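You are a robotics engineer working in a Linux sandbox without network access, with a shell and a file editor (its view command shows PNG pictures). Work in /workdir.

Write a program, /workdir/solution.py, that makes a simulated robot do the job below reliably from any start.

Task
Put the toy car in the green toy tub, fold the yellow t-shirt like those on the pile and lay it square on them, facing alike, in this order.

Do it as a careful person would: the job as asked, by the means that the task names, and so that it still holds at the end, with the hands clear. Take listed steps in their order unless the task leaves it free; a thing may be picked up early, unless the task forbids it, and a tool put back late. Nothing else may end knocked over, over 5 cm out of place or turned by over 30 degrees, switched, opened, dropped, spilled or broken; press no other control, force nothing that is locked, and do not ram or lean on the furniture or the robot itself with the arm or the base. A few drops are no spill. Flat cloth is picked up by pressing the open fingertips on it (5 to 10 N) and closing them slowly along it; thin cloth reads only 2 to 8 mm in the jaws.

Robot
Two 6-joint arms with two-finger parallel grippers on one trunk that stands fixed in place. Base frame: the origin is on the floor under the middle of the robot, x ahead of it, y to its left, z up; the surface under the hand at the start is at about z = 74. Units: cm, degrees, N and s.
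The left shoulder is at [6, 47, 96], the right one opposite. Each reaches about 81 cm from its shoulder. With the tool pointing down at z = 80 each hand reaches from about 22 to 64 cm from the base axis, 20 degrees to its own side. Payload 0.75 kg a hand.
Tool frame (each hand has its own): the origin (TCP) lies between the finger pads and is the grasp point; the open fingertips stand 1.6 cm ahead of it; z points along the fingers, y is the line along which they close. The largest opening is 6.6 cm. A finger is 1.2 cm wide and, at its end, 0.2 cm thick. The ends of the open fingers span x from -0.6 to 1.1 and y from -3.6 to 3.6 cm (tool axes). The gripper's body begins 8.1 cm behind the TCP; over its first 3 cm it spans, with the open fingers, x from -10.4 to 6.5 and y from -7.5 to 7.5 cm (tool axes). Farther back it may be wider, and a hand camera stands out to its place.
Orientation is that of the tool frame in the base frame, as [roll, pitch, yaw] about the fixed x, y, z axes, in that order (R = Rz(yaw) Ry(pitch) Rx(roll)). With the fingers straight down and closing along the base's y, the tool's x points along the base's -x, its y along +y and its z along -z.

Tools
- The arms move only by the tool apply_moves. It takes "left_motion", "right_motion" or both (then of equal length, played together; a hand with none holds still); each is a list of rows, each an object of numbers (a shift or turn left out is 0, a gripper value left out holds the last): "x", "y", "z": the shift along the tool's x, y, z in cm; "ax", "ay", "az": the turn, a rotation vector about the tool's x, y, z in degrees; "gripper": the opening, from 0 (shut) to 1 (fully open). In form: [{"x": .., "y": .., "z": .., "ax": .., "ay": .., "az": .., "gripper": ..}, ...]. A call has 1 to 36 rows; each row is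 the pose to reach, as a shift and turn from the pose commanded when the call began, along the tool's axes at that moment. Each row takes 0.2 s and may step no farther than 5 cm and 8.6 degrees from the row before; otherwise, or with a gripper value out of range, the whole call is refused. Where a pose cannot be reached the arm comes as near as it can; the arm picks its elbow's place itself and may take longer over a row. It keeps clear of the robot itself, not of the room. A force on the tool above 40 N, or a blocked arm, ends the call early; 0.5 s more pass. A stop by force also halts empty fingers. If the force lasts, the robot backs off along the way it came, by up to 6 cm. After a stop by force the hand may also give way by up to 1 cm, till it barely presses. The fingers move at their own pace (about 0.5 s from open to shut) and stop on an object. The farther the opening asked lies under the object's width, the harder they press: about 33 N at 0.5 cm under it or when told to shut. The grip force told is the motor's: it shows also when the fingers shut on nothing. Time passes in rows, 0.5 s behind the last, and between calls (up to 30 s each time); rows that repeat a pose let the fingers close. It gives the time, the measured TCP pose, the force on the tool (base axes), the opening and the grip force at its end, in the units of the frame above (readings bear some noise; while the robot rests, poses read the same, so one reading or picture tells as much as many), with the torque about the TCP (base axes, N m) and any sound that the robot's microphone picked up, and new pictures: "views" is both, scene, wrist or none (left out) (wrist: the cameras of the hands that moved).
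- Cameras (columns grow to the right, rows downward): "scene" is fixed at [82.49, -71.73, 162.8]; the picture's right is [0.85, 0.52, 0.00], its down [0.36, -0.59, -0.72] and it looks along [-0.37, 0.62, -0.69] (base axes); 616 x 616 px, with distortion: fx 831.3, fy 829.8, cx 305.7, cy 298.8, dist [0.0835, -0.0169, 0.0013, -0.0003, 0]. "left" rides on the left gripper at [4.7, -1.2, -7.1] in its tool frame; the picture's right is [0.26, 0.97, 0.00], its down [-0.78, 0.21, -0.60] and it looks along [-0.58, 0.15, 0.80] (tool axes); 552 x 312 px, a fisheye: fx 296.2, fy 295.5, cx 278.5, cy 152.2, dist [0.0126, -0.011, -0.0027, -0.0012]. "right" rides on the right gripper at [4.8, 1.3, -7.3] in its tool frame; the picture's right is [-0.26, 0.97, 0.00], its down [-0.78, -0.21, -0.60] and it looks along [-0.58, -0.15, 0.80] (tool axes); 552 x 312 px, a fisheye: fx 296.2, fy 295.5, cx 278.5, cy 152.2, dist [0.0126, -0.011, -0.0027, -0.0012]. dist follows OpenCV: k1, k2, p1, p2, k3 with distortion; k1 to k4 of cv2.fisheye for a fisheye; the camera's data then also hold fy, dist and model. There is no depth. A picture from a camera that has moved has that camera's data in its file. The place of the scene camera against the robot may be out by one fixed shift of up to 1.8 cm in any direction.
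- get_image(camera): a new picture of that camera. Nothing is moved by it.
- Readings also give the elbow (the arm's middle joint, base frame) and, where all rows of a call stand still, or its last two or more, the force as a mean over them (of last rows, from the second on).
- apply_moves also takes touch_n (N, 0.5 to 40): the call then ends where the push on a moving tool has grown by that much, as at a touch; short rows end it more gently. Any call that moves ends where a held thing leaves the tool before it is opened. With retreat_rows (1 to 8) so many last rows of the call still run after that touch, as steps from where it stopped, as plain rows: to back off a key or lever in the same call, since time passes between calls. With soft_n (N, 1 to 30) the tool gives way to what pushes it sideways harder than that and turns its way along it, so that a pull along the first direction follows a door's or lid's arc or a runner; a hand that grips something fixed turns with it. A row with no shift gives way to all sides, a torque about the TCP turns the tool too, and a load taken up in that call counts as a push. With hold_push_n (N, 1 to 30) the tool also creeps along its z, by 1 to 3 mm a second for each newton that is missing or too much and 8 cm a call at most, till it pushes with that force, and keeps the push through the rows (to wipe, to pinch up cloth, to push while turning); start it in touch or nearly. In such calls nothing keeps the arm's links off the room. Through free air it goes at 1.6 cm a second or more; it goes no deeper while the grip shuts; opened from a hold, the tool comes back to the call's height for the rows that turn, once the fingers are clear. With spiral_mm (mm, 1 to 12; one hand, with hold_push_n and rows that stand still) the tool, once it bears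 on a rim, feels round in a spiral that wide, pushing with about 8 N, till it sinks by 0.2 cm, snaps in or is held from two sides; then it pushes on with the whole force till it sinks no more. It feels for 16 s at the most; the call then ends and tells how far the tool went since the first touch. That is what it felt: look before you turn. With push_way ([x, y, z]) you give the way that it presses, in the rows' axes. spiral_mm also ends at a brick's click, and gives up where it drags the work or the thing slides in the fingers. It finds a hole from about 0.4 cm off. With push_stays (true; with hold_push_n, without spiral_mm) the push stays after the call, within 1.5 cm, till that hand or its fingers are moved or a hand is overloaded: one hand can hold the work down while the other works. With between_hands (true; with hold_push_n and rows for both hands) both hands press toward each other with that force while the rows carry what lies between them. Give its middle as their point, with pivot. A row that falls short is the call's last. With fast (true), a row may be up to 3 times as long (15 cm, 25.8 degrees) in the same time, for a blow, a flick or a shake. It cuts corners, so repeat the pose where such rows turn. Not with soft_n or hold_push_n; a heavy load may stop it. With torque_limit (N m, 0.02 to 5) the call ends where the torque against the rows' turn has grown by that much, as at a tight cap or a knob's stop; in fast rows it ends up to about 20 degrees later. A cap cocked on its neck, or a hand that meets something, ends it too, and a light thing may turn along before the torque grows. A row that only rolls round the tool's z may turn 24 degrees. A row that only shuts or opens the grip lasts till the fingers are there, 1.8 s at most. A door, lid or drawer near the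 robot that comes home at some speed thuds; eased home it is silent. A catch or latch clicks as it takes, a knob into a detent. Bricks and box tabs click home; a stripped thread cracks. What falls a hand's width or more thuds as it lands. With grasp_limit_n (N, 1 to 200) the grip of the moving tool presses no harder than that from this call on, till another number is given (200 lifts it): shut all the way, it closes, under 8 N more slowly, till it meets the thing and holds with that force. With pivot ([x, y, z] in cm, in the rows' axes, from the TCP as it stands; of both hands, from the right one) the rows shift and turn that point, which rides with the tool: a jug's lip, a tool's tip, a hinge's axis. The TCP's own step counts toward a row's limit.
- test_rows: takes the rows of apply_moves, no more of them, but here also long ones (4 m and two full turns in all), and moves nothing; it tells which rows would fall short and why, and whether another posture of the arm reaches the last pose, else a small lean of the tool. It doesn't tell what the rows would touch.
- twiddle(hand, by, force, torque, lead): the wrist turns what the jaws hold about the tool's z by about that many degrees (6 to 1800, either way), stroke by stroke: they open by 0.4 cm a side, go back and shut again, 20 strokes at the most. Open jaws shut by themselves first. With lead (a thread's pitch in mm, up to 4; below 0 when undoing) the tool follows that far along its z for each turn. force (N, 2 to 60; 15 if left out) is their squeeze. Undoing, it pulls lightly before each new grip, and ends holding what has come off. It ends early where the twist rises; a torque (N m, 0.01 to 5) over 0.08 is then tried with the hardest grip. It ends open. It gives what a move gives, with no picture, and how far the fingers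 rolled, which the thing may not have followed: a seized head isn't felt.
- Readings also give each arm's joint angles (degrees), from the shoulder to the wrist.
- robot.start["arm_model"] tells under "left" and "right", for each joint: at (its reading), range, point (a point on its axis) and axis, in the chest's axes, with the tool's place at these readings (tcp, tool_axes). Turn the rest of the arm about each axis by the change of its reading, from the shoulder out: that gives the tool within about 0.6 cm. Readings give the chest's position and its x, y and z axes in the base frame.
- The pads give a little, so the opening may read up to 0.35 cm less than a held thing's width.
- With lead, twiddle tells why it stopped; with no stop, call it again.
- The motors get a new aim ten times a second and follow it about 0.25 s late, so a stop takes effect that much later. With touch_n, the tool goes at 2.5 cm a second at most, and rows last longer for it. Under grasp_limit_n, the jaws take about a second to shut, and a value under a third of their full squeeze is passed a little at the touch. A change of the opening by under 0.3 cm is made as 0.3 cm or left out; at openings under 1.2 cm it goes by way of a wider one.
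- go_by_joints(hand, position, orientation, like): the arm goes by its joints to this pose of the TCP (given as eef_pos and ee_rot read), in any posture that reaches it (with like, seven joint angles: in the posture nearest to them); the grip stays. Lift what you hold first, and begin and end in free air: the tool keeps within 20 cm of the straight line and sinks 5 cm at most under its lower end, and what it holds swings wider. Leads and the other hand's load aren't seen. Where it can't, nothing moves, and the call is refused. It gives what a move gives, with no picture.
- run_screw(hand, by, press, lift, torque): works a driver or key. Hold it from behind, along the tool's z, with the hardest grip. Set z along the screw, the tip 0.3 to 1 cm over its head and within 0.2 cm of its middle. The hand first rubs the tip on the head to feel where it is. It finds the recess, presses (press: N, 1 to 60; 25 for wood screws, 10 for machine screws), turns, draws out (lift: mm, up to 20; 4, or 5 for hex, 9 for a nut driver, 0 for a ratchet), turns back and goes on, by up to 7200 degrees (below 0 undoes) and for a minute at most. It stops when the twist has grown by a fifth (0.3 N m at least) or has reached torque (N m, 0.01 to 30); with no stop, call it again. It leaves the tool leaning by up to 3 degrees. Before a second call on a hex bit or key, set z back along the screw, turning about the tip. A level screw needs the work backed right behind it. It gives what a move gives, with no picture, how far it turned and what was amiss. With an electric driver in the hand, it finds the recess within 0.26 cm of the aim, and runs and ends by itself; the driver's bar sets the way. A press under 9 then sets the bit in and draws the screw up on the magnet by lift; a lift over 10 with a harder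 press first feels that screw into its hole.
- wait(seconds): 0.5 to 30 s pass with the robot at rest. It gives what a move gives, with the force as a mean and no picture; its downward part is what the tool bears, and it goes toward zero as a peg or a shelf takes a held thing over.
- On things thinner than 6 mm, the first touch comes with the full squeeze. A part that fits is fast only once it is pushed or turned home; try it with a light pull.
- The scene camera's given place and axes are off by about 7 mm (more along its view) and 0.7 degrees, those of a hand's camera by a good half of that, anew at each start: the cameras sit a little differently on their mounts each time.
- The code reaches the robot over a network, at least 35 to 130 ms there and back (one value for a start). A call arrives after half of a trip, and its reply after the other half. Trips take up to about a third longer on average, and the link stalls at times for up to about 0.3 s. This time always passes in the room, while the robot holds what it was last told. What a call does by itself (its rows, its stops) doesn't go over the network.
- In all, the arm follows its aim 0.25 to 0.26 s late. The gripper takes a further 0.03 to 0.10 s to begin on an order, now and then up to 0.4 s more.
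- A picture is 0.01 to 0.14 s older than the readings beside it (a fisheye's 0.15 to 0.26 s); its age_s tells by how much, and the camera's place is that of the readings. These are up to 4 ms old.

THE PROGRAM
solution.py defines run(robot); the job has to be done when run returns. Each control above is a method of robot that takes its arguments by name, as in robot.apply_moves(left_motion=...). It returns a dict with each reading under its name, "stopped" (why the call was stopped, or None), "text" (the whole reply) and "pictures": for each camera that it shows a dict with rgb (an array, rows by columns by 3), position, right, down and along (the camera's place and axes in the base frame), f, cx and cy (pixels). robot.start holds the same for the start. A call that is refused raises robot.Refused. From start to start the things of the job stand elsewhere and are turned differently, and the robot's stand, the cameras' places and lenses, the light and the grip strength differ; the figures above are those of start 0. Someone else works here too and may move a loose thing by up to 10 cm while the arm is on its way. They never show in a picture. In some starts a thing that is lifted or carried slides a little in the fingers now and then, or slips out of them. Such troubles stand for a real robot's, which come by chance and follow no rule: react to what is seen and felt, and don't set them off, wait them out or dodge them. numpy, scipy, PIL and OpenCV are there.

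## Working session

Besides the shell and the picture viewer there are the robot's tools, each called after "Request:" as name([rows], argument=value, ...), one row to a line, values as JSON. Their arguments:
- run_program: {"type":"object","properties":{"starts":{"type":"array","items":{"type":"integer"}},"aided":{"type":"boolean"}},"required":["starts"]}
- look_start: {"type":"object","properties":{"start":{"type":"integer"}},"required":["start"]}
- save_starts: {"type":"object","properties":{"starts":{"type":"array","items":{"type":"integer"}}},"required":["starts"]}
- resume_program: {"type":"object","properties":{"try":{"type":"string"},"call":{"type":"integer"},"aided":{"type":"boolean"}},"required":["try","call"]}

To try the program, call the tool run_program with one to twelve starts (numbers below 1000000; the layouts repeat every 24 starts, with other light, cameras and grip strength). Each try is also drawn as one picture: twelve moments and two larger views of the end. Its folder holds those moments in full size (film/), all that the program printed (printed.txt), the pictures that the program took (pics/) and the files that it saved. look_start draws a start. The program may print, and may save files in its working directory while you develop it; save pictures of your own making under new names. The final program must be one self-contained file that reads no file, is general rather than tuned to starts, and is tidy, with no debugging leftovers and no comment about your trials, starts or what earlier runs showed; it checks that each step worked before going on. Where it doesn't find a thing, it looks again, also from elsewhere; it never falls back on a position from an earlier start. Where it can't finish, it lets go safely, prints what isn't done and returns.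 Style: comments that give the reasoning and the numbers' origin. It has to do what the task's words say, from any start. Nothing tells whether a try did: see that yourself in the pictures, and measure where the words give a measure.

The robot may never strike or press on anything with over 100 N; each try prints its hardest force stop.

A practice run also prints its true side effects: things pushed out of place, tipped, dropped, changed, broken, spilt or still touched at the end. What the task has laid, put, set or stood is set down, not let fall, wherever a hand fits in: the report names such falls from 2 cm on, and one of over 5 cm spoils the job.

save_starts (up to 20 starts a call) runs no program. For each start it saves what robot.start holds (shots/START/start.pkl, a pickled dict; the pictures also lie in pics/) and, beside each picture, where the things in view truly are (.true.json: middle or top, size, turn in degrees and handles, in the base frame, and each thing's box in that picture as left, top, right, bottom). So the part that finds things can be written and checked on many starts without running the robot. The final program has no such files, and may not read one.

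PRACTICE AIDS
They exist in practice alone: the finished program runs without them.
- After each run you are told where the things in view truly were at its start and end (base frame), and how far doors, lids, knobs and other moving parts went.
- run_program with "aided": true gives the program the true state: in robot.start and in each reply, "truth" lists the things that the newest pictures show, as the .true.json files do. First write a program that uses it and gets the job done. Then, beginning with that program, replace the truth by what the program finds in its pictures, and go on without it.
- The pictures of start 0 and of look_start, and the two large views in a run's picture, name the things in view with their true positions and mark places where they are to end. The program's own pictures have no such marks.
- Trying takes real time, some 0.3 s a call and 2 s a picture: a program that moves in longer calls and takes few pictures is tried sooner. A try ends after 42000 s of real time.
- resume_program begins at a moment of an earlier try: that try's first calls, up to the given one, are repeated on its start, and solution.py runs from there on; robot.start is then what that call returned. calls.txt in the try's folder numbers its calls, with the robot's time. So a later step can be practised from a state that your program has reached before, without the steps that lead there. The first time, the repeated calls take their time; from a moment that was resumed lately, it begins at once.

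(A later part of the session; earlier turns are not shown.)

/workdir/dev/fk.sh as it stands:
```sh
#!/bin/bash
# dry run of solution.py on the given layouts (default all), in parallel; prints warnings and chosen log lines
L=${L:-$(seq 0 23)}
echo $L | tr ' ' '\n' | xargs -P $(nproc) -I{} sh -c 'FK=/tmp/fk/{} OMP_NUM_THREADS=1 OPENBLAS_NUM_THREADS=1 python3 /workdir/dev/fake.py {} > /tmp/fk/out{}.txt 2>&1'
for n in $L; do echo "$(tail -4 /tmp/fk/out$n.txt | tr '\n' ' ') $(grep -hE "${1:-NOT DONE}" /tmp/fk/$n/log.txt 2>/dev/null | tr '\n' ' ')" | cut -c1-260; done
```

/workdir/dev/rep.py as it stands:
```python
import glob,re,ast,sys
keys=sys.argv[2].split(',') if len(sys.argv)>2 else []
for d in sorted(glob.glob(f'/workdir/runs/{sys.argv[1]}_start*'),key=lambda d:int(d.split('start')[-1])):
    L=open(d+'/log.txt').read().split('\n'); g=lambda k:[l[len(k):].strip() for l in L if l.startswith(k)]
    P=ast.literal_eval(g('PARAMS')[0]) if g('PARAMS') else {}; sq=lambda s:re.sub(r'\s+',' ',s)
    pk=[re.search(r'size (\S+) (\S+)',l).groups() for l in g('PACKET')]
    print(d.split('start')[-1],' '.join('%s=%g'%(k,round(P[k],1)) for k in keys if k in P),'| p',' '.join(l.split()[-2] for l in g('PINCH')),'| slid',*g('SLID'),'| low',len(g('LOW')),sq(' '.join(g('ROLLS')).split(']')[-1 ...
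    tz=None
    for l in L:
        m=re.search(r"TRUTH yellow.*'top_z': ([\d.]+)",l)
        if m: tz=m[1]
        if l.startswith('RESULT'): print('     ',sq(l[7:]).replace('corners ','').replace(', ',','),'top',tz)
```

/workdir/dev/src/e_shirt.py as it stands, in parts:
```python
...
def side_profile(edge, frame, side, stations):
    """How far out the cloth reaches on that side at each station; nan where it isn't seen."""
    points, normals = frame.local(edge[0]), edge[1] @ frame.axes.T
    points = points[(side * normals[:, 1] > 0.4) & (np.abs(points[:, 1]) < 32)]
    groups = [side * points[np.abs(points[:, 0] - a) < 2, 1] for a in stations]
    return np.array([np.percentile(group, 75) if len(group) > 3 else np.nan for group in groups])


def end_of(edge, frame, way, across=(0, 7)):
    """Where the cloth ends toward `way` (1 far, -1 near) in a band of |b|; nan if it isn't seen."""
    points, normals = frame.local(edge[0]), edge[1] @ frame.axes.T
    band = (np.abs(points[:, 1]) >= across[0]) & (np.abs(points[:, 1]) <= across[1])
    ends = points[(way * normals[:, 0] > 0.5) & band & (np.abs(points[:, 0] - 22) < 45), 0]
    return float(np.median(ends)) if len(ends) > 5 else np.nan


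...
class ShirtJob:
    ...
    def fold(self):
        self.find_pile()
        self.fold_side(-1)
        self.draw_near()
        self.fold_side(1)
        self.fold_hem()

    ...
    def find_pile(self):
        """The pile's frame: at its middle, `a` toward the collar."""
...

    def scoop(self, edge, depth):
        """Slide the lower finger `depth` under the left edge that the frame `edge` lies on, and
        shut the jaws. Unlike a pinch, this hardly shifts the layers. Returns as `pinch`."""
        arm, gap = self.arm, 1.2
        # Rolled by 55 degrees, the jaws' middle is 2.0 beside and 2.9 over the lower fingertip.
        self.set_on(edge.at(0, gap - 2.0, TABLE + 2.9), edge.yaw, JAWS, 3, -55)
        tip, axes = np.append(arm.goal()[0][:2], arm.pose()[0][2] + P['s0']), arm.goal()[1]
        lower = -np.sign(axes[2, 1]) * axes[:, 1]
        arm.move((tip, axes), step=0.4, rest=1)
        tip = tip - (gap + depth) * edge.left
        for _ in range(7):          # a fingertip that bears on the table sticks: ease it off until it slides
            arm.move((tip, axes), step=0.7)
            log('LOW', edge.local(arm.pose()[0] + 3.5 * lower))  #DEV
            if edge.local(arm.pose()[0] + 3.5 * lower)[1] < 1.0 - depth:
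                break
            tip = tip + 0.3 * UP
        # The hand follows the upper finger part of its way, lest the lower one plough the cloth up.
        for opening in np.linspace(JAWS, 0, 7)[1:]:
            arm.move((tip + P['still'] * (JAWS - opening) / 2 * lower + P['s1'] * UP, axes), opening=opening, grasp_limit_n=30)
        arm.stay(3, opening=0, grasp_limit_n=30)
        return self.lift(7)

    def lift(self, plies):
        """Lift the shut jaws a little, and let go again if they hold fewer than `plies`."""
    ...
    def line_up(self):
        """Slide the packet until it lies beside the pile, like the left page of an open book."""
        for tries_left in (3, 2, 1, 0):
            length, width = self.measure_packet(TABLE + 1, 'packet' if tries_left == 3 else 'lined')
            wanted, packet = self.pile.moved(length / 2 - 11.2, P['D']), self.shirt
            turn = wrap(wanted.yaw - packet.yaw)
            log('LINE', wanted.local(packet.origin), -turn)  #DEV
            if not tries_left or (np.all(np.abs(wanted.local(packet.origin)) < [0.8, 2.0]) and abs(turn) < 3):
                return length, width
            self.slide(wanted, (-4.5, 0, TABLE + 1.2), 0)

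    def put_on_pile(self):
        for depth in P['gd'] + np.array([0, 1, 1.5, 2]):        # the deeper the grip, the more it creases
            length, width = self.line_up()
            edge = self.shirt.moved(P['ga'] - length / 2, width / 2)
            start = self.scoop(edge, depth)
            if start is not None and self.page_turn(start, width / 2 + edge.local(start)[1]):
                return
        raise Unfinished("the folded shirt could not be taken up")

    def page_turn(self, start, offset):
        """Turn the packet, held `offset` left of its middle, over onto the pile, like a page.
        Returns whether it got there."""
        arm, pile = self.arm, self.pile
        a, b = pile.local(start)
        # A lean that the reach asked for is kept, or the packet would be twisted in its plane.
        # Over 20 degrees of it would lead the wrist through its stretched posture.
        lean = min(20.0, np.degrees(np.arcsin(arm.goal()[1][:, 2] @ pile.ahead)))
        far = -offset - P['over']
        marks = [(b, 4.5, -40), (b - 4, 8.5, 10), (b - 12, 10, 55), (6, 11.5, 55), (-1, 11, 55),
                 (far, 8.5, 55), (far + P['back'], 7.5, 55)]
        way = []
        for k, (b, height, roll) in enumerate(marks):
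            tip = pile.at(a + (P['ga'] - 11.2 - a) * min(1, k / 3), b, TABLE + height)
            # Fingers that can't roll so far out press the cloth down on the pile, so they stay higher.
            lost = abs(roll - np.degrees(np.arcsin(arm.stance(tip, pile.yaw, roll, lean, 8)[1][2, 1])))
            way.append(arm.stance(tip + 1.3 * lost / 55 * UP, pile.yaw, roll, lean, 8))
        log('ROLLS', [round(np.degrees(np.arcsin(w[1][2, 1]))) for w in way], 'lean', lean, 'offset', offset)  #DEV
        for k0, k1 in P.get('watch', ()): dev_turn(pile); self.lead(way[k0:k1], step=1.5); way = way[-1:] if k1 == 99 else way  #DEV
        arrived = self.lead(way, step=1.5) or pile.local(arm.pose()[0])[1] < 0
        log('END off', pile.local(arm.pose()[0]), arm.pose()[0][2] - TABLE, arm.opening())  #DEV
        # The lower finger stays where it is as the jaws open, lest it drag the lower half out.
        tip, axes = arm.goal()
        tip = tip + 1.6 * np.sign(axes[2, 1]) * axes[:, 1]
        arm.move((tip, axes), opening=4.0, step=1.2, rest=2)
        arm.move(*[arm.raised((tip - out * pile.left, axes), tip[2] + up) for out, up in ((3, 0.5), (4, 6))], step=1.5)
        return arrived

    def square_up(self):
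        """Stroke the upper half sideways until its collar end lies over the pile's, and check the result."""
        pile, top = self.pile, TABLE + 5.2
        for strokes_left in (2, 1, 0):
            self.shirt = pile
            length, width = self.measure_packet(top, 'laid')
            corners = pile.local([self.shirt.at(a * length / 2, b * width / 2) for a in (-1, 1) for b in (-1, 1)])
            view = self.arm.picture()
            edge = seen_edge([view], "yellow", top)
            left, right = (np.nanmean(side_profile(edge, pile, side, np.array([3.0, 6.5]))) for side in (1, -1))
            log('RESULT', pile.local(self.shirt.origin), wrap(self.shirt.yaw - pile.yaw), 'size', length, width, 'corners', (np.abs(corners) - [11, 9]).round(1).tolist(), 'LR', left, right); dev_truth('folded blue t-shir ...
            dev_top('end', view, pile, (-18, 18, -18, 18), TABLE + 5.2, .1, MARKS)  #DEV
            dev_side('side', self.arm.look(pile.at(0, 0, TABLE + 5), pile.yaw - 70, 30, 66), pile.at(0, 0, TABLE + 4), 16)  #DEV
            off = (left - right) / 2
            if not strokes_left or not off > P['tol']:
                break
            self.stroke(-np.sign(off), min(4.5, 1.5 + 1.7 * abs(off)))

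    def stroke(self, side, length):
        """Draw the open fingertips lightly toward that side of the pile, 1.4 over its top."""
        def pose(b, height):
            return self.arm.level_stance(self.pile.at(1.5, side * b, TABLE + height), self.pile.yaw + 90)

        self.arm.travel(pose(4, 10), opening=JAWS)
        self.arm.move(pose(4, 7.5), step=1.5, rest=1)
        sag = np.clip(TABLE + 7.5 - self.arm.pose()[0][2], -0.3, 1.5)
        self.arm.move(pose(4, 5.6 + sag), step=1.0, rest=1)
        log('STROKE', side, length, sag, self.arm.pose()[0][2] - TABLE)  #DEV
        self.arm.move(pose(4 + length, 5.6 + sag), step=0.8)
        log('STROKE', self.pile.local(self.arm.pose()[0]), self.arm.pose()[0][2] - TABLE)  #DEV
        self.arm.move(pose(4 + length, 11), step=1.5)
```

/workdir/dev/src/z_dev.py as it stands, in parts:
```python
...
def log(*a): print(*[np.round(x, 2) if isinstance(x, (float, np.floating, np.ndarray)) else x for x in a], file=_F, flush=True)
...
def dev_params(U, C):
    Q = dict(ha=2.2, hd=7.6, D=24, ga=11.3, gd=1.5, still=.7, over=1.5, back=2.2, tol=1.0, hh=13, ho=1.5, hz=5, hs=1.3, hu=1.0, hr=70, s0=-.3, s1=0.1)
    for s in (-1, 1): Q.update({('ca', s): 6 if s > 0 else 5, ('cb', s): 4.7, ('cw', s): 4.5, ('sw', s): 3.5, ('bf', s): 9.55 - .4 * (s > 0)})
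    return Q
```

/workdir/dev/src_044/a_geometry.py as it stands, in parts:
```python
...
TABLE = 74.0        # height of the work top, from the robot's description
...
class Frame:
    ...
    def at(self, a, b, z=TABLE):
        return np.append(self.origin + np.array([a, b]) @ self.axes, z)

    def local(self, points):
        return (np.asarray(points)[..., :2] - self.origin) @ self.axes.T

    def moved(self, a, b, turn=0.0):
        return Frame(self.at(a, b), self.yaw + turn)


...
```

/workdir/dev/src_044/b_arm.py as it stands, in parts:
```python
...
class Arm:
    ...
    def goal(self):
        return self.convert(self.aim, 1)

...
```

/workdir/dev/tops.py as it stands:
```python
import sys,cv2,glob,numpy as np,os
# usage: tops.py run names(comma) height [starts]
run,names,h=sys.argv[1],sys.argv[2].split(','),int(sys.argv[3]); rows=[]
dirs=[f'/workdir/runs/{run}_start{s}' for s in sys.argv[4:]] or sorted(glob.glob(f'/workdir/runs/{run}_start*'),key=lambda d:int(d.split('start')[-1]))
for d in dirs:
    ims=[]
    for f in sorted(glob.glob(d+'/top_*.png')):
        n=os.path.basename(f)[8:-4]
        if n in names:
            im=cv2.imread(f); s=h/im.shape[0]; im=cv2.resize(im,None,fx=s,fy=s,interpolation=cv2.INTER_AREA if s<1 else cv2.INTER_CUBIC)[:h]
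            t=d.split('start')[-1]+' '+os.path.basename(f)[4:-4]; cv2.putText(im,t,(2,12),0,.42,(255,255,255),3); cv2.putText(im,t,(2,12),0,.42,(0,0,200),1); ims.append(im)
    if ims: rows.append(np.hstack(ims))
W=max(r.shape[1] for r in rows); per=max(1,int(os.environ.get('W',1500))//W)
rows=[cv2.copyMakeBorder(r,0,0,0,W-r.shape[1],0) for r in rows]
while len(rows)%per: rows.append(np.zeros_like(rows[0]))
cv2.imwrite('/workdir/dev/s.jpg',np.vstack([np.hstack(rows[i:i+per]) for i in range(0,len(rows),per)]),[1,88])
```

View /workdir/dev/s.jpg

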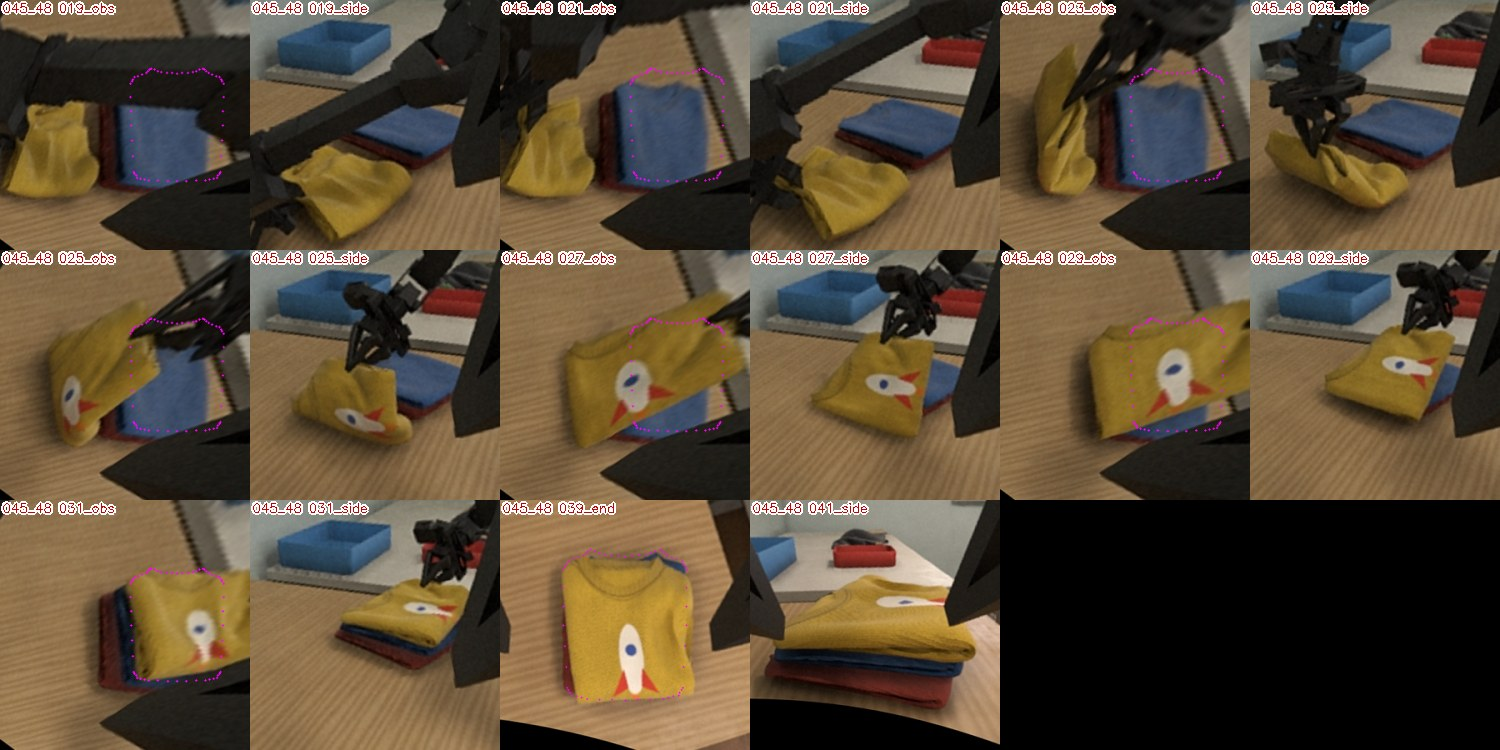

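```bash
cd /workdir && cat > dev/rot.py <<'E'
import glob,re,ast,sys,numpy as np
rows=[]
for run in sys.argv[1:]:
  for d in glob.glob(f'/workdir/runs/{run}_start*'):
    L=open(d+'/log.txt').read().split('\n'); g=lambda k:[l[len(k):].strip() for l in L if l.startswith(k)]
    n=lambda s:[float(x) for x in re.findall(r'-?\d+\.?\d*',s)]
    if not g('RESULT'): continue
    P=ast.literal_eval(g('PARAMS')[0]); pile=n(g('PILE')[-1]); r=n(g('RESULT')[0]); e=n(g('END off')[-1]); ln=n(g('LINE')[-1]); ro=n(g('ROLLS')[-1]) if g('ROLLS') else []
    pk=[n(x) for x in g('PACKET')]; k=len(g('RESULT')); last=pk[-k-1]
    B=[ast.literal_eval(x) for x in g('  TRUTH folded blue t-shirt')]; b0,b1=B[0],B[-k]; c,s=np.cos(np.radians(pile[2])),np.sin(np.radians(pile[2])); dv=np.array([[c,s],[-s,c]])@(np.array(b1['centre'])-b0['centre'])[:2]
    tz=[re.search(r"'top_z': ([\d.]+)",x)[1] for x in g('  TRUTH yellow t-shirt')][-k]
    rows.append((pile[2],'%s_%-3s L%-2d yaw %3.0f(%+.0f) D%d ln %4.1f pk %.1f %.1f|res %4.1f %4.1f rot %4.1f %.1f %.1f z%s|blue %4.1f %4.1f %3.0f|n%d %s'%(run,d.split('start')[-1],int(d.split('start')[-1])%24,pile[2],pile[2]-b0['yaw']-90,P['D'],ln[2],*last[3:5],*r[:5],tz,*dv,b1['yaw']-b0['yaw'],len(g('LINE')),' '.join('%s=%g'%(k,P[k]) for k in P.get('show',())))))
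for r in sorted(rows): print(r[1])
E
python3 dev/rot.py 039 043 044
```

```text
043_36  L12 yaw -20(+1) D24 ln  1.5 pk 23.4 18.4|res -0.5 -0.4 rot 13.0 22.6 18.5 z82.1|blue  0.2 -1.5  11|n3 
044_60  L12 yaw -20(+1) D22 ln  1.0 pk 22.0 17.0|res -1.3  0.5 rot  5.5 20.9 17.6 z82.6|blue  0.7 -2.6  15|n2 
044_71  L23 yaw -20(+1) D22 ln -0.0 pk 22.4 18.1|res  0.3  0.2 rot  2.0 22.2 18.2 z81.8|blue  0.0  0.0   0|n3 
039_12  L12 yaw -20(+1) D23 ln  1.0 pk 23.6 18.3|res -0.5  0.3 rot  7.5 21.4 19.1 z83.4|blue  0.0  0.0   0|n2 
043_47  L23 yaw -20(+2) D24 ln  1.5 pk 23.1 17.9|res  0.4 -1.2 rot  1.5 21.9 17.8 z83.2|blue  0.0 -0.1   1|n3 
043_24  L0  yaw -18(+1) D24 ln  1.5 pk 23.8 18.0|res -0.6 -1.1 rot  9.0 22.6 19.8 z82.2|blue  0.1 -1.0   8|n2 
044_48  L0  yaw -18(+1) D22 ln  2.0 pk 22.0 17.3|res  0.1 -0.1 rot  8.5 21.3 17.6 z82.6|blue  0.0  0.0   0|n2 
039_0   L0  yaw -18(+1) D25 ln  1.0 pk 22.9 17.5|res  0.4 -0.0 rot  7.0 21.4 19.3 z82.3|blue  0.0  0.0   0|n2 
044_50  L2  yaw  -6(+0) D22 ln  1.5 pk 22.4 17.7|res -0.5 -0.1 rot  1.5 20.8 18.0 z82.5|blue  0.0  0.0   0|n2 
043_26  L2  yaw  -6(+0) D24 ln  1.0 pk 23.7 17.4|res  0.1 -0.6 rot  1.0 21.8 18.6 z82.6|blue  0.2 -0.6   1|n2 
039_2   L2  yaw  -6(+0) D23 ln  1.0 pk 23.7 17.9|res  0.6 -0.0 rot -1.5 21.6 18.6 z84.1|blue  0.0  0.0   0|n2 
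043_40  L16 yaw  -5(+0) D24 ln  1.0 pk 23.8 16.7|res  0.9 -1.0 rot  0.0 22.0 19.0 z81.9|blue  0.0  0.0   0|n2 
039_7   L7  yaw   1(-3) D25 ln -0.0 pk 22.0 18.4|res  0.3  0.1 rot  2.0 21.1 19.4 z82.4|blue -1.3 -3.1  -3|n2 
043_31  L7  yaw   5(+1) D24 ln -0.0 pk 23.4 18.0|res -0.2 -1.4 rot  4.0 22.1 18.9 z82.8|blue  0.3 -1.4   5|n3 
044_55  L7  yaw   5(+1) D22 ln -0.5 pk 22.9 18.2|res -0.4  0.2 rot  2.5 20.8 18.8 z82.6|blue  0.0  0.0   1|n3 
039_17  L17 yaw   7(+0) D23 ln -1.5 pk 23.3 17.4|res  0.1 -0.4 rot -2.0 21.9 19.1 z83.1|blue -0.0 -0.1  -1|n2 
039_6   L6  yaw   8(+1) D25 ln -0.5 pk 22.9 18.7|res  0.5 -0.9 rot -2.0 21.2 19.9 z82.6|blue  0.0  0.0   0|n2 
044_54  L6  yaw   8(+1) D22 ln -0.0 pk 22.4 18.2|res -0.4 -0.9 rot -0.5 21.4 19.9 z82.7|blue  0.1 -0.8   2|n3 
043_25  L1  yaw   9(+1) D24 ln -0.5 pk 23.0 17.8|res  0.1 -0.9 rot -1.5 21.8 19.1 z82.1|blue  0.0  0.0   0|n2 
039_1   L1  yaw   9(+1) D25 ln -0.5 pk 22.8 17.9|res -0.7  0.1 rot  2.5 21.1 20.3 z82.9|blue  0.0  0.0   0|n2 
044_62  L14 yaw  13(+1) D22 ln  0.5 pk 21.8 18.8|res -0.3 -0.3 rot -2.5 20.7 20.1 z81.8|blue  0.1 -0.6   2|n3 
043_38  L14 yaw  13(+1) D24 ln  4.0 pk 24.2 18.3|res  0.9  0.5 rot -4.0 21.7 19.1 z82.7|blue  0.1 -0.0   0|n4 
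039_22  L22 yaw  14(+1) D25 ln  2.0 pk 22.7 17.5|res  0.6 -1.1 rot  2.0 21.0 18.9 z82.2|blue  0.0  0.0   0|n3 
044_66  L18 yaw  14(+1) D22 ln -2.0 pk 20.5 17.6|res -0.4  0.5 rot -6.0 20.2 19.2 z83.5|blue  0.0  0.0   0|n4 
043_37  L13 yaw  15(+0) D24 ln -0.5 pk 23.4 17.8|res  0.0 -1.2 rot -9.5 21.9 21.3 z82.9|blue  0.0  0.0   0|n3 
044_61  L13 yaw  15(+0) D22 ln -0.0 pk 22.1 18.0|res -0.4 -0.8 rot  1.5 21.0 20.1 z82.0|blue  0.3 -1.3   6|n3 
043_29  L5  yaw  19(+1) D24 ln -2.5 pk 23.7 18.9|res  0.2 -1.0 rot -3.0 21.9 20.1 z82.5|blue  0.0  0.0   0|n2 
044_53  L5  yaw  19(+1) D22 ln  1.5 pk 21.6 18.2|res -0.5  0.2 rot -4.5 20.2 20.9 z82.8|blue  0.0  0.0   0|n3 
039_5   L5  yaw  19(+1) D23 ln  0.5 pk 21.9 18.2|res  1.1 -0.8 rot -7.0 21.7 19.2 z83.6|blue  0.0  0.0   0|n3 
044_51  L3  yaw  19(+1) D22 ln -0.0 pk 23.1 17.8|res  0.1 -0.0 rot -2.0 21.8 20.7 z82.4|blue  0.0  0.0   0|n2 
039_3   L3  yaw  19(+1) D23 ln -0.5 pk 23.0 17.9|res  0.2 -0.9 rot -1.5 22.2 19.7 z81.5|blue  0.0  0.0   0|n2 
043_45  L21 yaw  20(+1) D24 ln -0.0 pk 23.2 18.5|res  0.7  0.3 rot -2.0 21.8 19.6 z82.1|blue  0.0  0.0   0|n2 
039_11  L11 yaw  28(+1) D23 ln -2.0 pk 22.4 17.8|res  0.1  0.5 rot -1.0 20.9 18.6 z82.1|blue  0.1 -2.1  -1|n2 
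043_35  L11 yaw  28(+1) D24 ln -1.0 pk 23.9 17.7|res  1.0 -1.1 rot -5.5 20.9 18.9 z82.3|blue  0.0  0.0   0|n4 
```

```bash
cd /workdir && W=1500 python3 dev/tops.py 044 packet,end,side 250 48 50 51 53 54 55 61 62 66 71; python3 dev/rep.py 044 V | grep -v "^  " | cut -c1-60
```

```text
48 V=2 | p 0.3 0.34 0.3 0.3 0.65 0.65 | slid -2.38 | low 2  
50 V=1 | p 0.29 0.34 0.3 0.3 0.49 0.65 | slid -1.12 | low 1 
51 V=2 | p 0.35 0.31 0.31 0.35 0.51 0.62 | slid -1.74 | low 
53 V=3 | p 0.34 0.36 0.34 0.36 0.67 0.48 0.74 | slid -2.22 |
54 V=2 | p 0.3 0.33 0.33 0.33 0.53 0.46 0.63 | slid -2.02 | 
55 V=1 | p 0.3 0.34 0.3 0.34 0.3 0.65 | slid -0.62 | low 3  
59 V=0 | p 0.3 0.32 0.34 0.34 0.48 0.42 0.43 0.46 0.43 | sli
60 V=1 | p 0.32 0.32 0.32 0.32 0.48 0.64 | slid -2.04 | low 
61 V=2 | p 0.3 0.3 0.3 0.34 0.49 0.49 0.65 | slid -1.91 | lo
62 V=2 | p 0.31 0.34 0.31 0.32 0.61 0.63 | slid -2.49 | low 
66 V=3 | p 0.33 0.4 0.33 0.36 0.66 0.46 0.89 | slid -2.26 | 
71 V=3 | p 0.3 0.34 0.29 0.35 0.67 0.62 | slid -2.52 | low 1
```

View /workdir/dev/s.jpg

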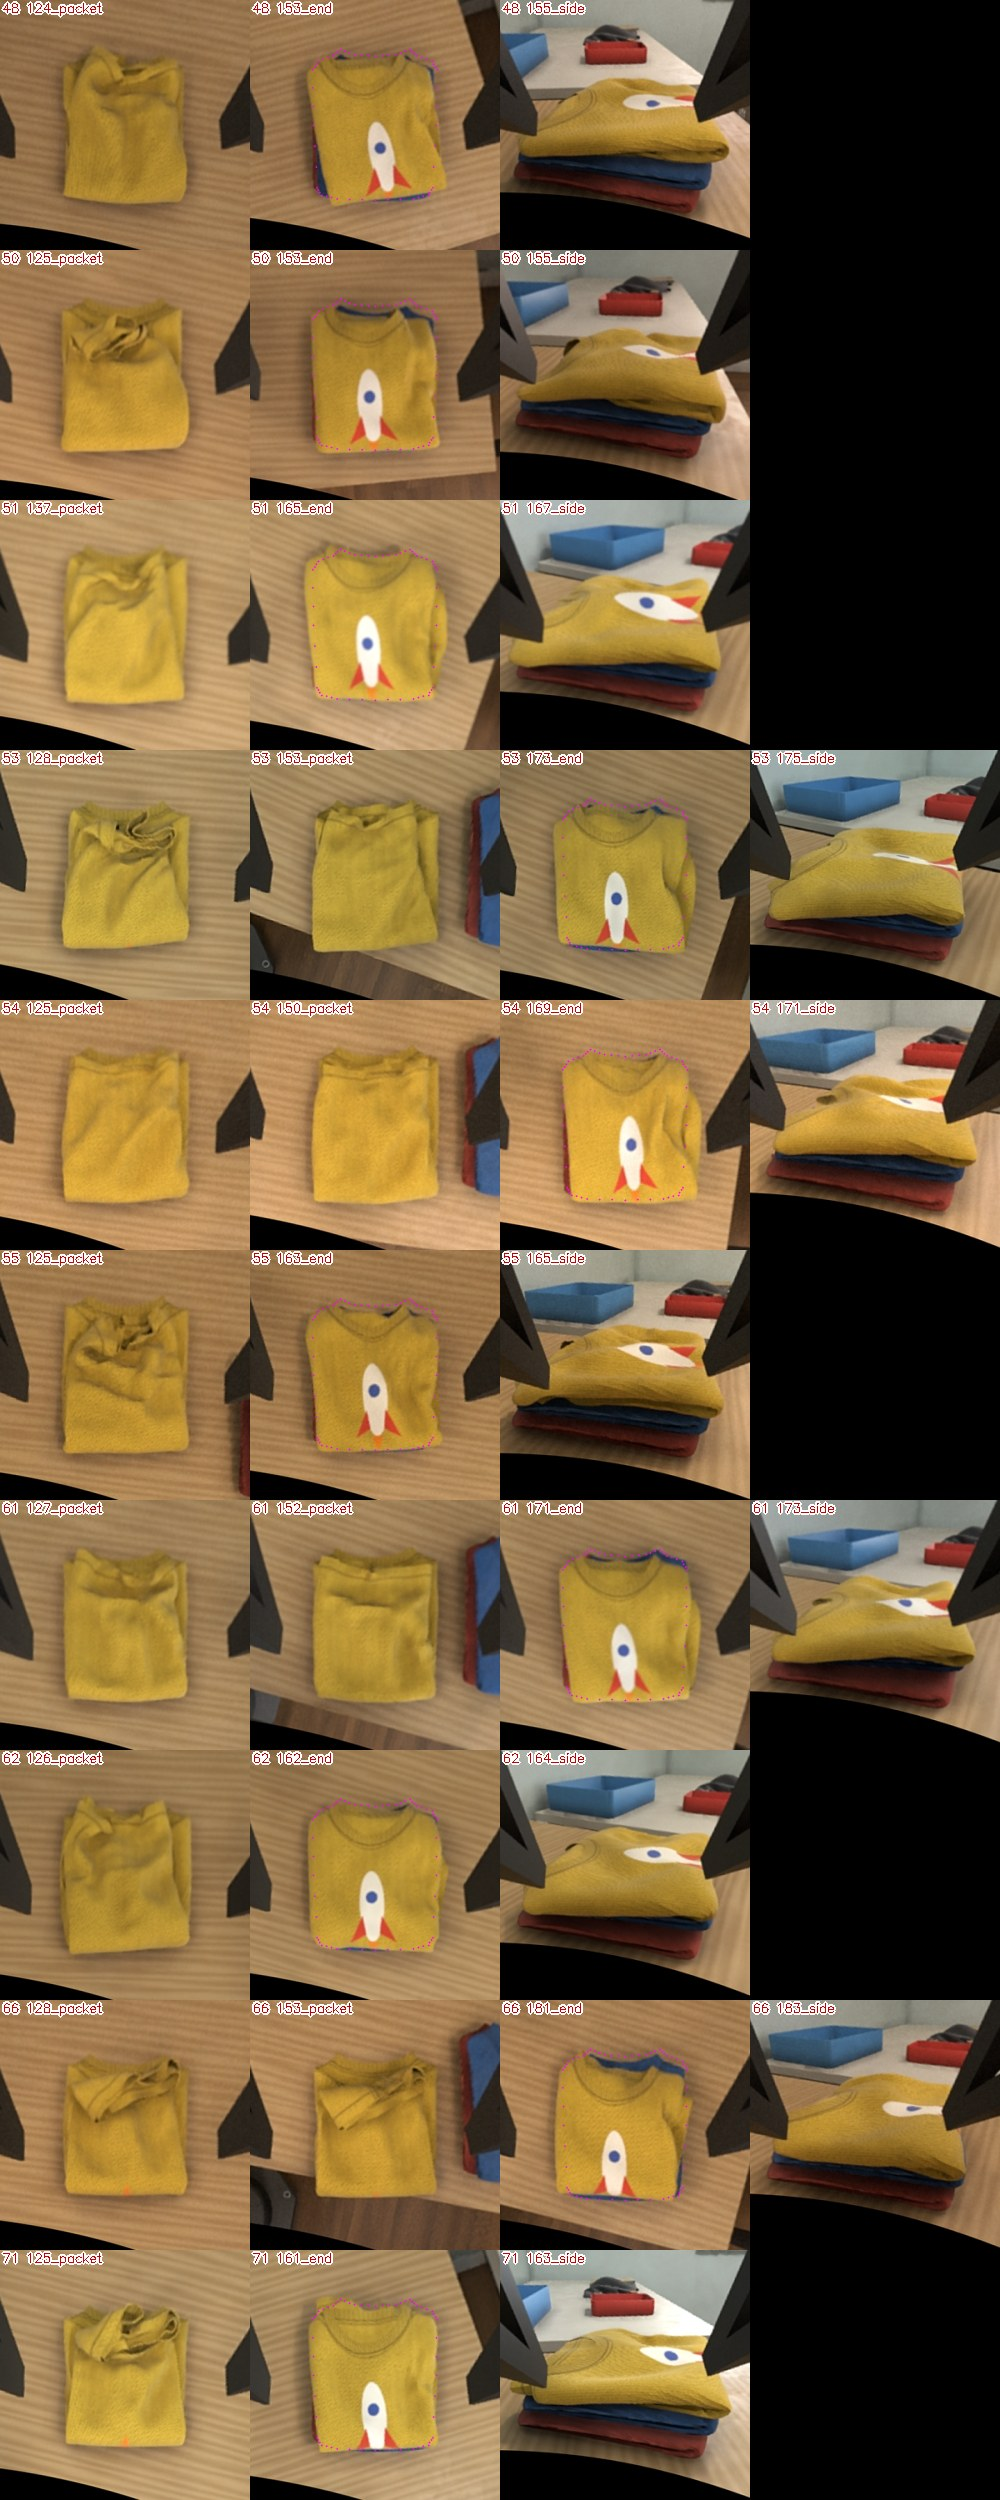

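```bash
cd /workdir; python3 - <<'E'
p='dev/src/e_shirt.py'; s=open(p).read()
s=s.replace("""'lean', lean, 'offset', offset)  #DEV
""","""'lean', lean, 'offset', offset)  #DEV
        log('TWIST', round(pile.yaw), [round(np.degrees(np.arctan2(w[1][:, 2] @ pile.ahead, -w[1][:, 0] @ pile.ahead))) for w in [arm.goal()] + way], 'yaw', [round(np.degrees(np.arcsin(w[1][:, 1] @ pile.ahead))) for w in [arm.goal()] + way], 'roll', [round(np.degrees(np.arcsin(w[1][2, 1]))) for w in way[3:]])  #DEV
""")
open(p,'w').write(s)
E
python3 dev/build.py; sed -n 1,200p dev/fake.py | cut -c1-220; dev/fk.sh "^TWIST|NOT DONE" | cut -c1-200
```

```text
"""kinematic stand-in with flat drawings of the things: checks that the program runs and its rows are legal"""
import pickle,sys,json,os,numpy as np,cv2
from scipy.spatial.transform import Rotation as Rot
PILES={3: (45.0, -66.0, 18.9), 5: (50.7, -63.5, 18.6), 10: (45.8, -66.8, -4.6), 11: (47.6, -73.6, 27.7), 12: (40.0, -51.2, -20.0), 16: (41.4, -64.3, -5), 22: (49.7, -69.2, 13), 2: (36.4, -68.0, -5.6), 8: (37.1, -62.3, 0)
class Fake:
    class Refused(Exception): pass
    def __init__(s,n,G):
        s.G=G; s.start=pickle.load(open(f'/workdir/shots/{n}/start.pkl','rb')); T={}
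        for c in('scene','left','right'):
            for t in json.load(open(f'/workdir/shots/{n}/pics/000_{c}.true.json'))['things']: T[t['name']]=t
        F=G['Frame']; t=T['yellow t-shirt']; c=np.array(t['own_corners'])[:,:2]; o=(c[0]+c[1])/2; s.shirt=F(o,G['azimuth'](np.array(t['neck'][:2])-o))
        s.car=F(T['toy car']['centre'],T['toy car']['yaw']); s.tub=F(T['green toy tub']['centre'],T['green toy tub']['yaw']); p=PILES.get(n,(48,-67,10)); s.pile=F(p,p[2])
        s.s=dict(s.start); s.t=0; s.stage=0; s.rel={}; s.cams=s.start['pictures']; s.rays={}; s.held=None
        for h in('left','right'):
            p,R=s.pose(h); c=s.cams[h]; s.rel[h]=(R.inv().apply(c['position']-p),R.inv().apply([c['right'],c['down'],c['along']]))
        s.start=dict(s.start,pictures={c:s.get_image(c)['pictures'][c] for c in s.cams})
    def pose(s,h): return np.array(s.s[h+'_eef_pos']),Rot.from_euler('xyz',s.s[h+'_ee_rot'],degrees=True)
    def apply_moves(s,**k):
        for h in('left','right'):
            rows=k.get(h+'_motion')
            if not rows: continue
            assert len(rows)<=36; n=len(rows)
            p0,R0=s.pose(h); d0=np.zeros(3);r0=Rot.identity(); was=s.s[h+'_opening']; tips=[]
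            for r in rows:
                d=np.array([r.get(a,0) for a in'xyz']); q=Rot.from_rotvec(np.radians([r.get(a,0) for a in('ax','ay','az')]))
                assert np.linalg.norm(d-d0)<=5 and np.degrees((r0.inv()*q).magnitude())<=8.6,(d,d0); d0,r0=d,q
                assert 0<=r['gripper']<=1; s.s[h+'_opening']=max(.6 if h=='right' else 2.5,r['gripper']*6.6); s.s[h+'_grasp_force']=30.*(r['gripper']==0)
                tips.append((p0+R0.apply(d)+(R0*q).apply([0,0,1.6]),(R0*q).as_matrix()))
            bad=[i for i,t in enumerate(tips) if not s.arms[h].reaches(*t,59.6) and not 116<s.arms[h].posture(*t)[0][2]<123]
            if bad: print('  !! reach',h,round(s.t),bad,np.round(tips[bad[0]][0]),np.round(s.arms[h].posture(*tips[bad[0]])[0]))
            s.s[h+'_eef_pos']=list(p0+R0.apply(d0)); s.s[h+'_ee_rot']=list((R0*r0).as_euler('xyz',degrees=True)); F=s.G['Frame']; tip=tips[-1][0]
            if 'hold_push_n' in k and was>6 and s.s[h+'_opening']>6 and tip[2]<77:
                q=(R0*r0*R0.inv()).as_rotvec()[2]; t0=p0+R0.apply([0,0,1.6]); s.shirt=F(tip+Rot.from_rotvec([0,0,q]).apply(np.append(s.shirt.origin,t0[2])-t0),s.shirt.yaw+np.degrees(q))
            if h=='left' and was==2.5 and s.s[h+'_opening']>3: s.car=F(tip,s.tub.yaw)
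            if h=='right' and was==.6 and s.s[h+'_opening']>2:
                s.stage+=1
                if s.stage==5: s.shirt=s.shirt.moved(s.shirt.local(tip)[0]-36+32,0)
                if s.stage==6: s.shirt=s.pile
        s.t+=.2*n+.6; s.s.update(time=round(s.t,1),stopped=None,text=''); return dict(s.s)
    def get_image(s,camera):
        G=s.G; c=dict(s.cams[camera])
        if camera!='scene':
            p,R=s.pose(camera); c['position']=p+R.apply(s.rel[camera][0]); c['right'],c['down'],c['along']=R.apply(s.rel[camera][1])
        class O: fault=np.zeros(6)
        v=G['View'](c,O,np.eye(6)); im=np.zeros_like(c['rgb']); im[:]=(170,135,92); S=G['SHIRT']; rect=lambda l,w:np.array([(-l,-w),(l,-w),(l,w),(-l,w),(-l,-w)])/2
        shape=[S,np.vstack([[(0,0),(0,-8),(10,-9)],S[2:]]),np.vstack([[(0,0),(0,-9),(43,-9)],S[6:]]),np.vstack([[(0,0),(0,-9),(43,-9)],S[6:-2],[(10,9),(0,8),(0,0)]]),np.vstack([[(0,0),(0,-9),(43,-9)],S[6:14],[(43,9),(0,9
        for fr,ch,z,col in((s.pile,G['FOLDED'],77.7,(65,85,120)),(s.shirt,shape,74.3 if s.stage<6 else 79.2,(180,140,48)),(s.tub,rect(15,10),78.3,(80,125,30)),(s.car,rect(8.8,2.8),76.7,(130,45,38))):
            pts=np.vstack([np.linspace(fr.at(*a,z),fr.at(*b,z),30) for a,b in zip(ch,ch[1:])]); uv=v.pixels(pts); uv=uv[uv[:,0]>-999]
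            if len(uv)>3: cv2.fillPoly(im,[np.round(uv*16).astype(np.int32)],col,cv2.LINE_AA,4)
        if camera!='scene':
            for f in([(178,120),(186,140),(165,312),(0,312),(0,215)],[(360,72),(552,105),(552,312),(455,312),(362,100)]):
                f=np.array(f,np.int32)
                if camera=='left': f[:,0]=552-f[:,0]
                cv2.fillPoly(im,[f],(48,44,42))
        c['rgb']=im; return dict(stopped=None,text='',pictures={camera:c})
if __name__=='__main__':
    D=os.environ.get('FK','/tmp/fk'); os.makedirs(D,exist_ok=True); os.chdir(D); src=open('/workdir/solution.py').read()
    for n in sys.argv[1:]:
        g={}; exec(compile(src,'/workdir/solution.py','exec'),g); f=Fake(int(n),g); f.arms={h:g['Arm'](f,h) for h in('left','right')}; g['run'](f); print(n,'t',round(f.t),'stage',f.stage)
0 t 231 stage 6  TWIST -18 [20, 20, 20, 20, 20, 20, 20, 20] yaw [0, 0, 0, 0, 0, 0, 0, 0] roll [55, 55, 55, 55] 
1 t 247 stage 6  TWIST 9 [0, 0, 0, 0, 0, 0, 4, 3] yaw [0, 0, 0, 0, 0, 0, -3, -2] roll [55, 55, 35, 42] 
2 t 232 stage 6  TWIST -6 [0, 0, 0, 0, 0, 0, 0, 0] yaw [0, 0, 0, 0, 0, 0, 0, 0] roll [55, 55, 55, 55] 
3 t 256 stage 6  TWIST 19 [0, 0, 0, 0, 0, 1, 3, 3] yaw [0, 0, 0, 0, 0, -2, -2, -3] roll [55, 52, 28, 38] 
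4 t 254 stage 6  TWIST -6 [15, 15, 15, 15, 15, 15, 15, 15] yaw [1, 0, 0, 0, 0, 0, 0, 0] roll [55, 55, 55, 55] 
5 t 249 stage 6  TWIST 19 [0, 0, 0, 0, 0, 3, 3, 5] yaw [0, 0, 0, 0, 0, -2, -1, -3] roll [55, 41, 19, 27] 
6 t 247 stage 6  TWIST 8 [0, 0, 0, 0, 4, 4, 5, 4] yaw [0, 0, 0, 0, -6, -2, -1, -1] roll [50, 24, 6, 13] 
7 t 243 stage 6  TWIST 5 [16, 16, 16, 16, 16, 16, 19, 16] yaw [0, 0, 0, 0, 0, 0, -4, 0] roll [55, 55, 52, 55] 
8 t 247 stage 6  TWIST 0 [0, 0, 0, 0, 0, 0, 0, 0] yaw [0, 0, 0, 0, 0, 0, 0, 0] roll [55, 55, 55, 55] 
9 t 232 stage 6  TWIST -13 [10, 10, 10, 10, 10, 10, 10, 10] yaw [0, 0, 0, 0, 0, 0, 0, 0] roll [55, 55, 55, 55] 
10 t 249 stage 6  TWIST -5 [0, 0, 0, 0, 0, 0, 3, 0] yaw [0, 0, 0, 0, 0, 0, -4, 0] roll [55, 55, 52, 55] 
11 t 250 stage 6  TWIST 28 [0, 0, 0, 0, 2, 2, 3, 3] yaw [0, 0, 0, 0, -2, -1, 0, -1] roll [44, 22, 4, 9] 
  !! reach right 235 [0] [ 50. -22.  77.] [ 56. -51.  94.  55.]   !! reach right 235 [0, 1, 2] [ 50. -22.  77.] [ 56. -51.  94.  55.]   !! reach right 238 [14] [ 48. -29.  84.] [34. 43. 12.  4.] 12 t 
13 t 247 stage 6  TWIST 15 [1, 1, 1, 1, 1, 1, 2, 1] yaw [-1, 0, 0, 0, 0, 0, -2, 0] roll [55, 55, 52, 55] 
14 t 254 stage 6  TWIST 13 [0, 0, 0, 0, 0, 3, 4, 3] yaw [0, 0, 0, 0, 0, -4, -2, -3] roll [55, 51, 29, 35] 
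15 t 245 stage 6  TWIST 4 [0, 0, 0, 0, 0, 0, 0, 0] yaw [0, 0, 0, 0, 0, 0, 0, 0] roll [55, 55, 55, 55] 
16 t 244 stage 6  TWIST -5 [0, 0, 0, 0, 0, 0, 0, 0] yaw [0, 0, 0, 0, 0, 0, 0, 0] roll [55, 55, 55, 55] 
17 t 246 stage 6  TWIST 7 [0, 0, 0, 0, 0, 4, 4, 4] yaw [0, 0, 0, 0, 0, -4, -2, -3] roll [55, 46, 24, 30] 
18 t 250 stage 6  TWIST 15 [-1, -1, -1, -1, -1, -1, -1, -1] yaw [1, 0, 0, 0, 0, 0, 0, 0] roll [55, 55, 55, 55] 
19 t 260 stage 6  TWIST -13 [2, 2, 2, 2, 2, 2, 2, 2] yaw [0, 0, 0, 0, 0, 0, 0, 0] roll [55, 55, 55, 55] 
20 t 246 stage 6  TWIST 3 [4, 4, 4, 4, 4, 4, 4, 4] yaw [0, 0, 0, 0, 0, 0, 0, 0] roll [55, 55, 55, 55] 
21 t 263 stage 6  TWIST 20 [0, 0, 0, 0, 0, 0, 0, 0] yaw [0, 0, 0, 0, 0, 0, 0, 0] roll [55, 55, 55, 55] 
22 t 240 stage 6  TWIST 13 [1, 1, 1, 1, 1, 4, 3, 6] yaw [-1, 0, 0, 0, 0, -3, -1, -2] roll [55, 34, 14, 22] 
23 t 247 stage 6  TWIST -21 [8, 8, 8, 8, 8, 8, 8, 8] yaw [0, 0, 0, 0, 0, 0, 0, 0] roll [55, 55, 55, 55] 
```

```bash
cd /workdir && python3 - <<'E'
p='dev/src/e_shirt.py'; s=open(p).read()
s=s.replace("""        self.find_pile()
        self.put_on_pile()
""","""        self.find_pile()
        self.target = self.pile.moved(0, 0, np.clip(P['bias'] * self.pile.yaw, -5, 3))
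        self.put_on_pile()
""")
s=s.replace("wanted, packet = self.pile.moved(length / 2 - 11.2, P['D']), self.shirt","wanted, packet = self.target.moved(length / 2 - P['a0'], P['D']), self.shirt")
s=s.replace("arm, pile = self.arm, self.pile\n        a, b = pile.local(start)","arm, pile = self.arm, self.target\n        a, b = pile.local(start)")
s=s.replace("(P['ga'] - 11.2 - a)","(P['ga'] - P['a0'] - a)")
s=s.replace("(b - 12, 10, 55), (6, 11.5, 55), (-1, 11, 55),","(b - 12, 10 + P['up'] / 2, 55), (6, 11.5 + P['up'], 55), (-1, 11 + P['up'], 55),")
s=s.replace("(far, 8.5, 55), (far + P['back'], 7.5, 55)]","(far, 8.5 + P['up'] / 3, 55), (far + P['back'], 7.5, 55)]")
s=s.replace("start = self.scoop(edge, depth)","start = self.scoop(edge, depth, 7 if depth < 3 else 4)")
s=s.replace("def scoop(self, edge, depth):","def scoop(self, edge, depth, plies):").replace("return self.lift(7)","return self.lift(plies)")
s=s.replace("""            off = (left - right) / 2
            if not strokes_left or not off > P['tol']:
                break
            self.stroke(-np.sign(off), min(4.5, 1.5 + 1.7 * abs(off)))
""","""            log('SIDES', *[side_profile(edge, pile, side, np.arange(-8., 9, 4)).round(1).tolist() for side in (1, -1)], 'ends', end_of(edge, pile, -1), end_of(edge, pile, 1, (0, 3)))  #DEV
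            if strokes_left < 2:
                break
            self.stroke(-1, P['sl'])
""")
s=s.replace("self.pile.at(1.5, side * b, TABLE + height)","self.pile.at(P['sa'], side * b, TABLE + height)")
s=s.replace("pose(4, ","pose(P['sb'], ").replace("pose(4 + length","pose(P['sb'] + length").replace("5.6 + sag","P['sz'] + sag")
open(p,'w').write(s)
p='dev/src/z_dev.py'; s=open(p).read()
s=s.replace("hd=7.6, D=24, ga=11.3,","hd=8.4, D=24, ga=11.6, a0=11.3, bias=.22, up=C(0, 2.5), sa=1, sb=C(3, 5), sl=C(2.5, 3.5), sz=C(5.6, 6.2), show=('up', 'sb', 'sl', 'sz'),")
s=s.replace("9.55 - .4 * (s > 0)","9.35 - .4 * (s > 0)")
open(p,'w').write(s)
E
python3 dev/build.py; dev/fk.sh "NOT DONE" | cut -c1-200
```

```text
0 t 250 stage 6  
1 t 266 stage 6  
2 t 251 stage 6  
3 t 275 stage 6  
4 t 273 stage 6  
5 t 268 stage 6  
6 t 266 stage 6  
7 t 261 stage 6  
8 t 266 stage 6  
9 t 251 stage 6  
10 t 267 stage 6  
11 t 269 stage 6  
  !! reach right 238 [14] [ 49. -30.  85.] [35. 31. 12. 20.] 12 t 282 stage 6  
13 t 266 stage 6  
14 t 273 stage 6  
15 t 264 stage 6  
16 t 263 stage 6  
17 t 264 stage 6  
18 t 268 stage 6  
19 t 278 stage 6  
20 t 264 stage 6  
21 t 281 stage 6  
22 t 259 stage 6  
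23 t 266 stage 6  
```

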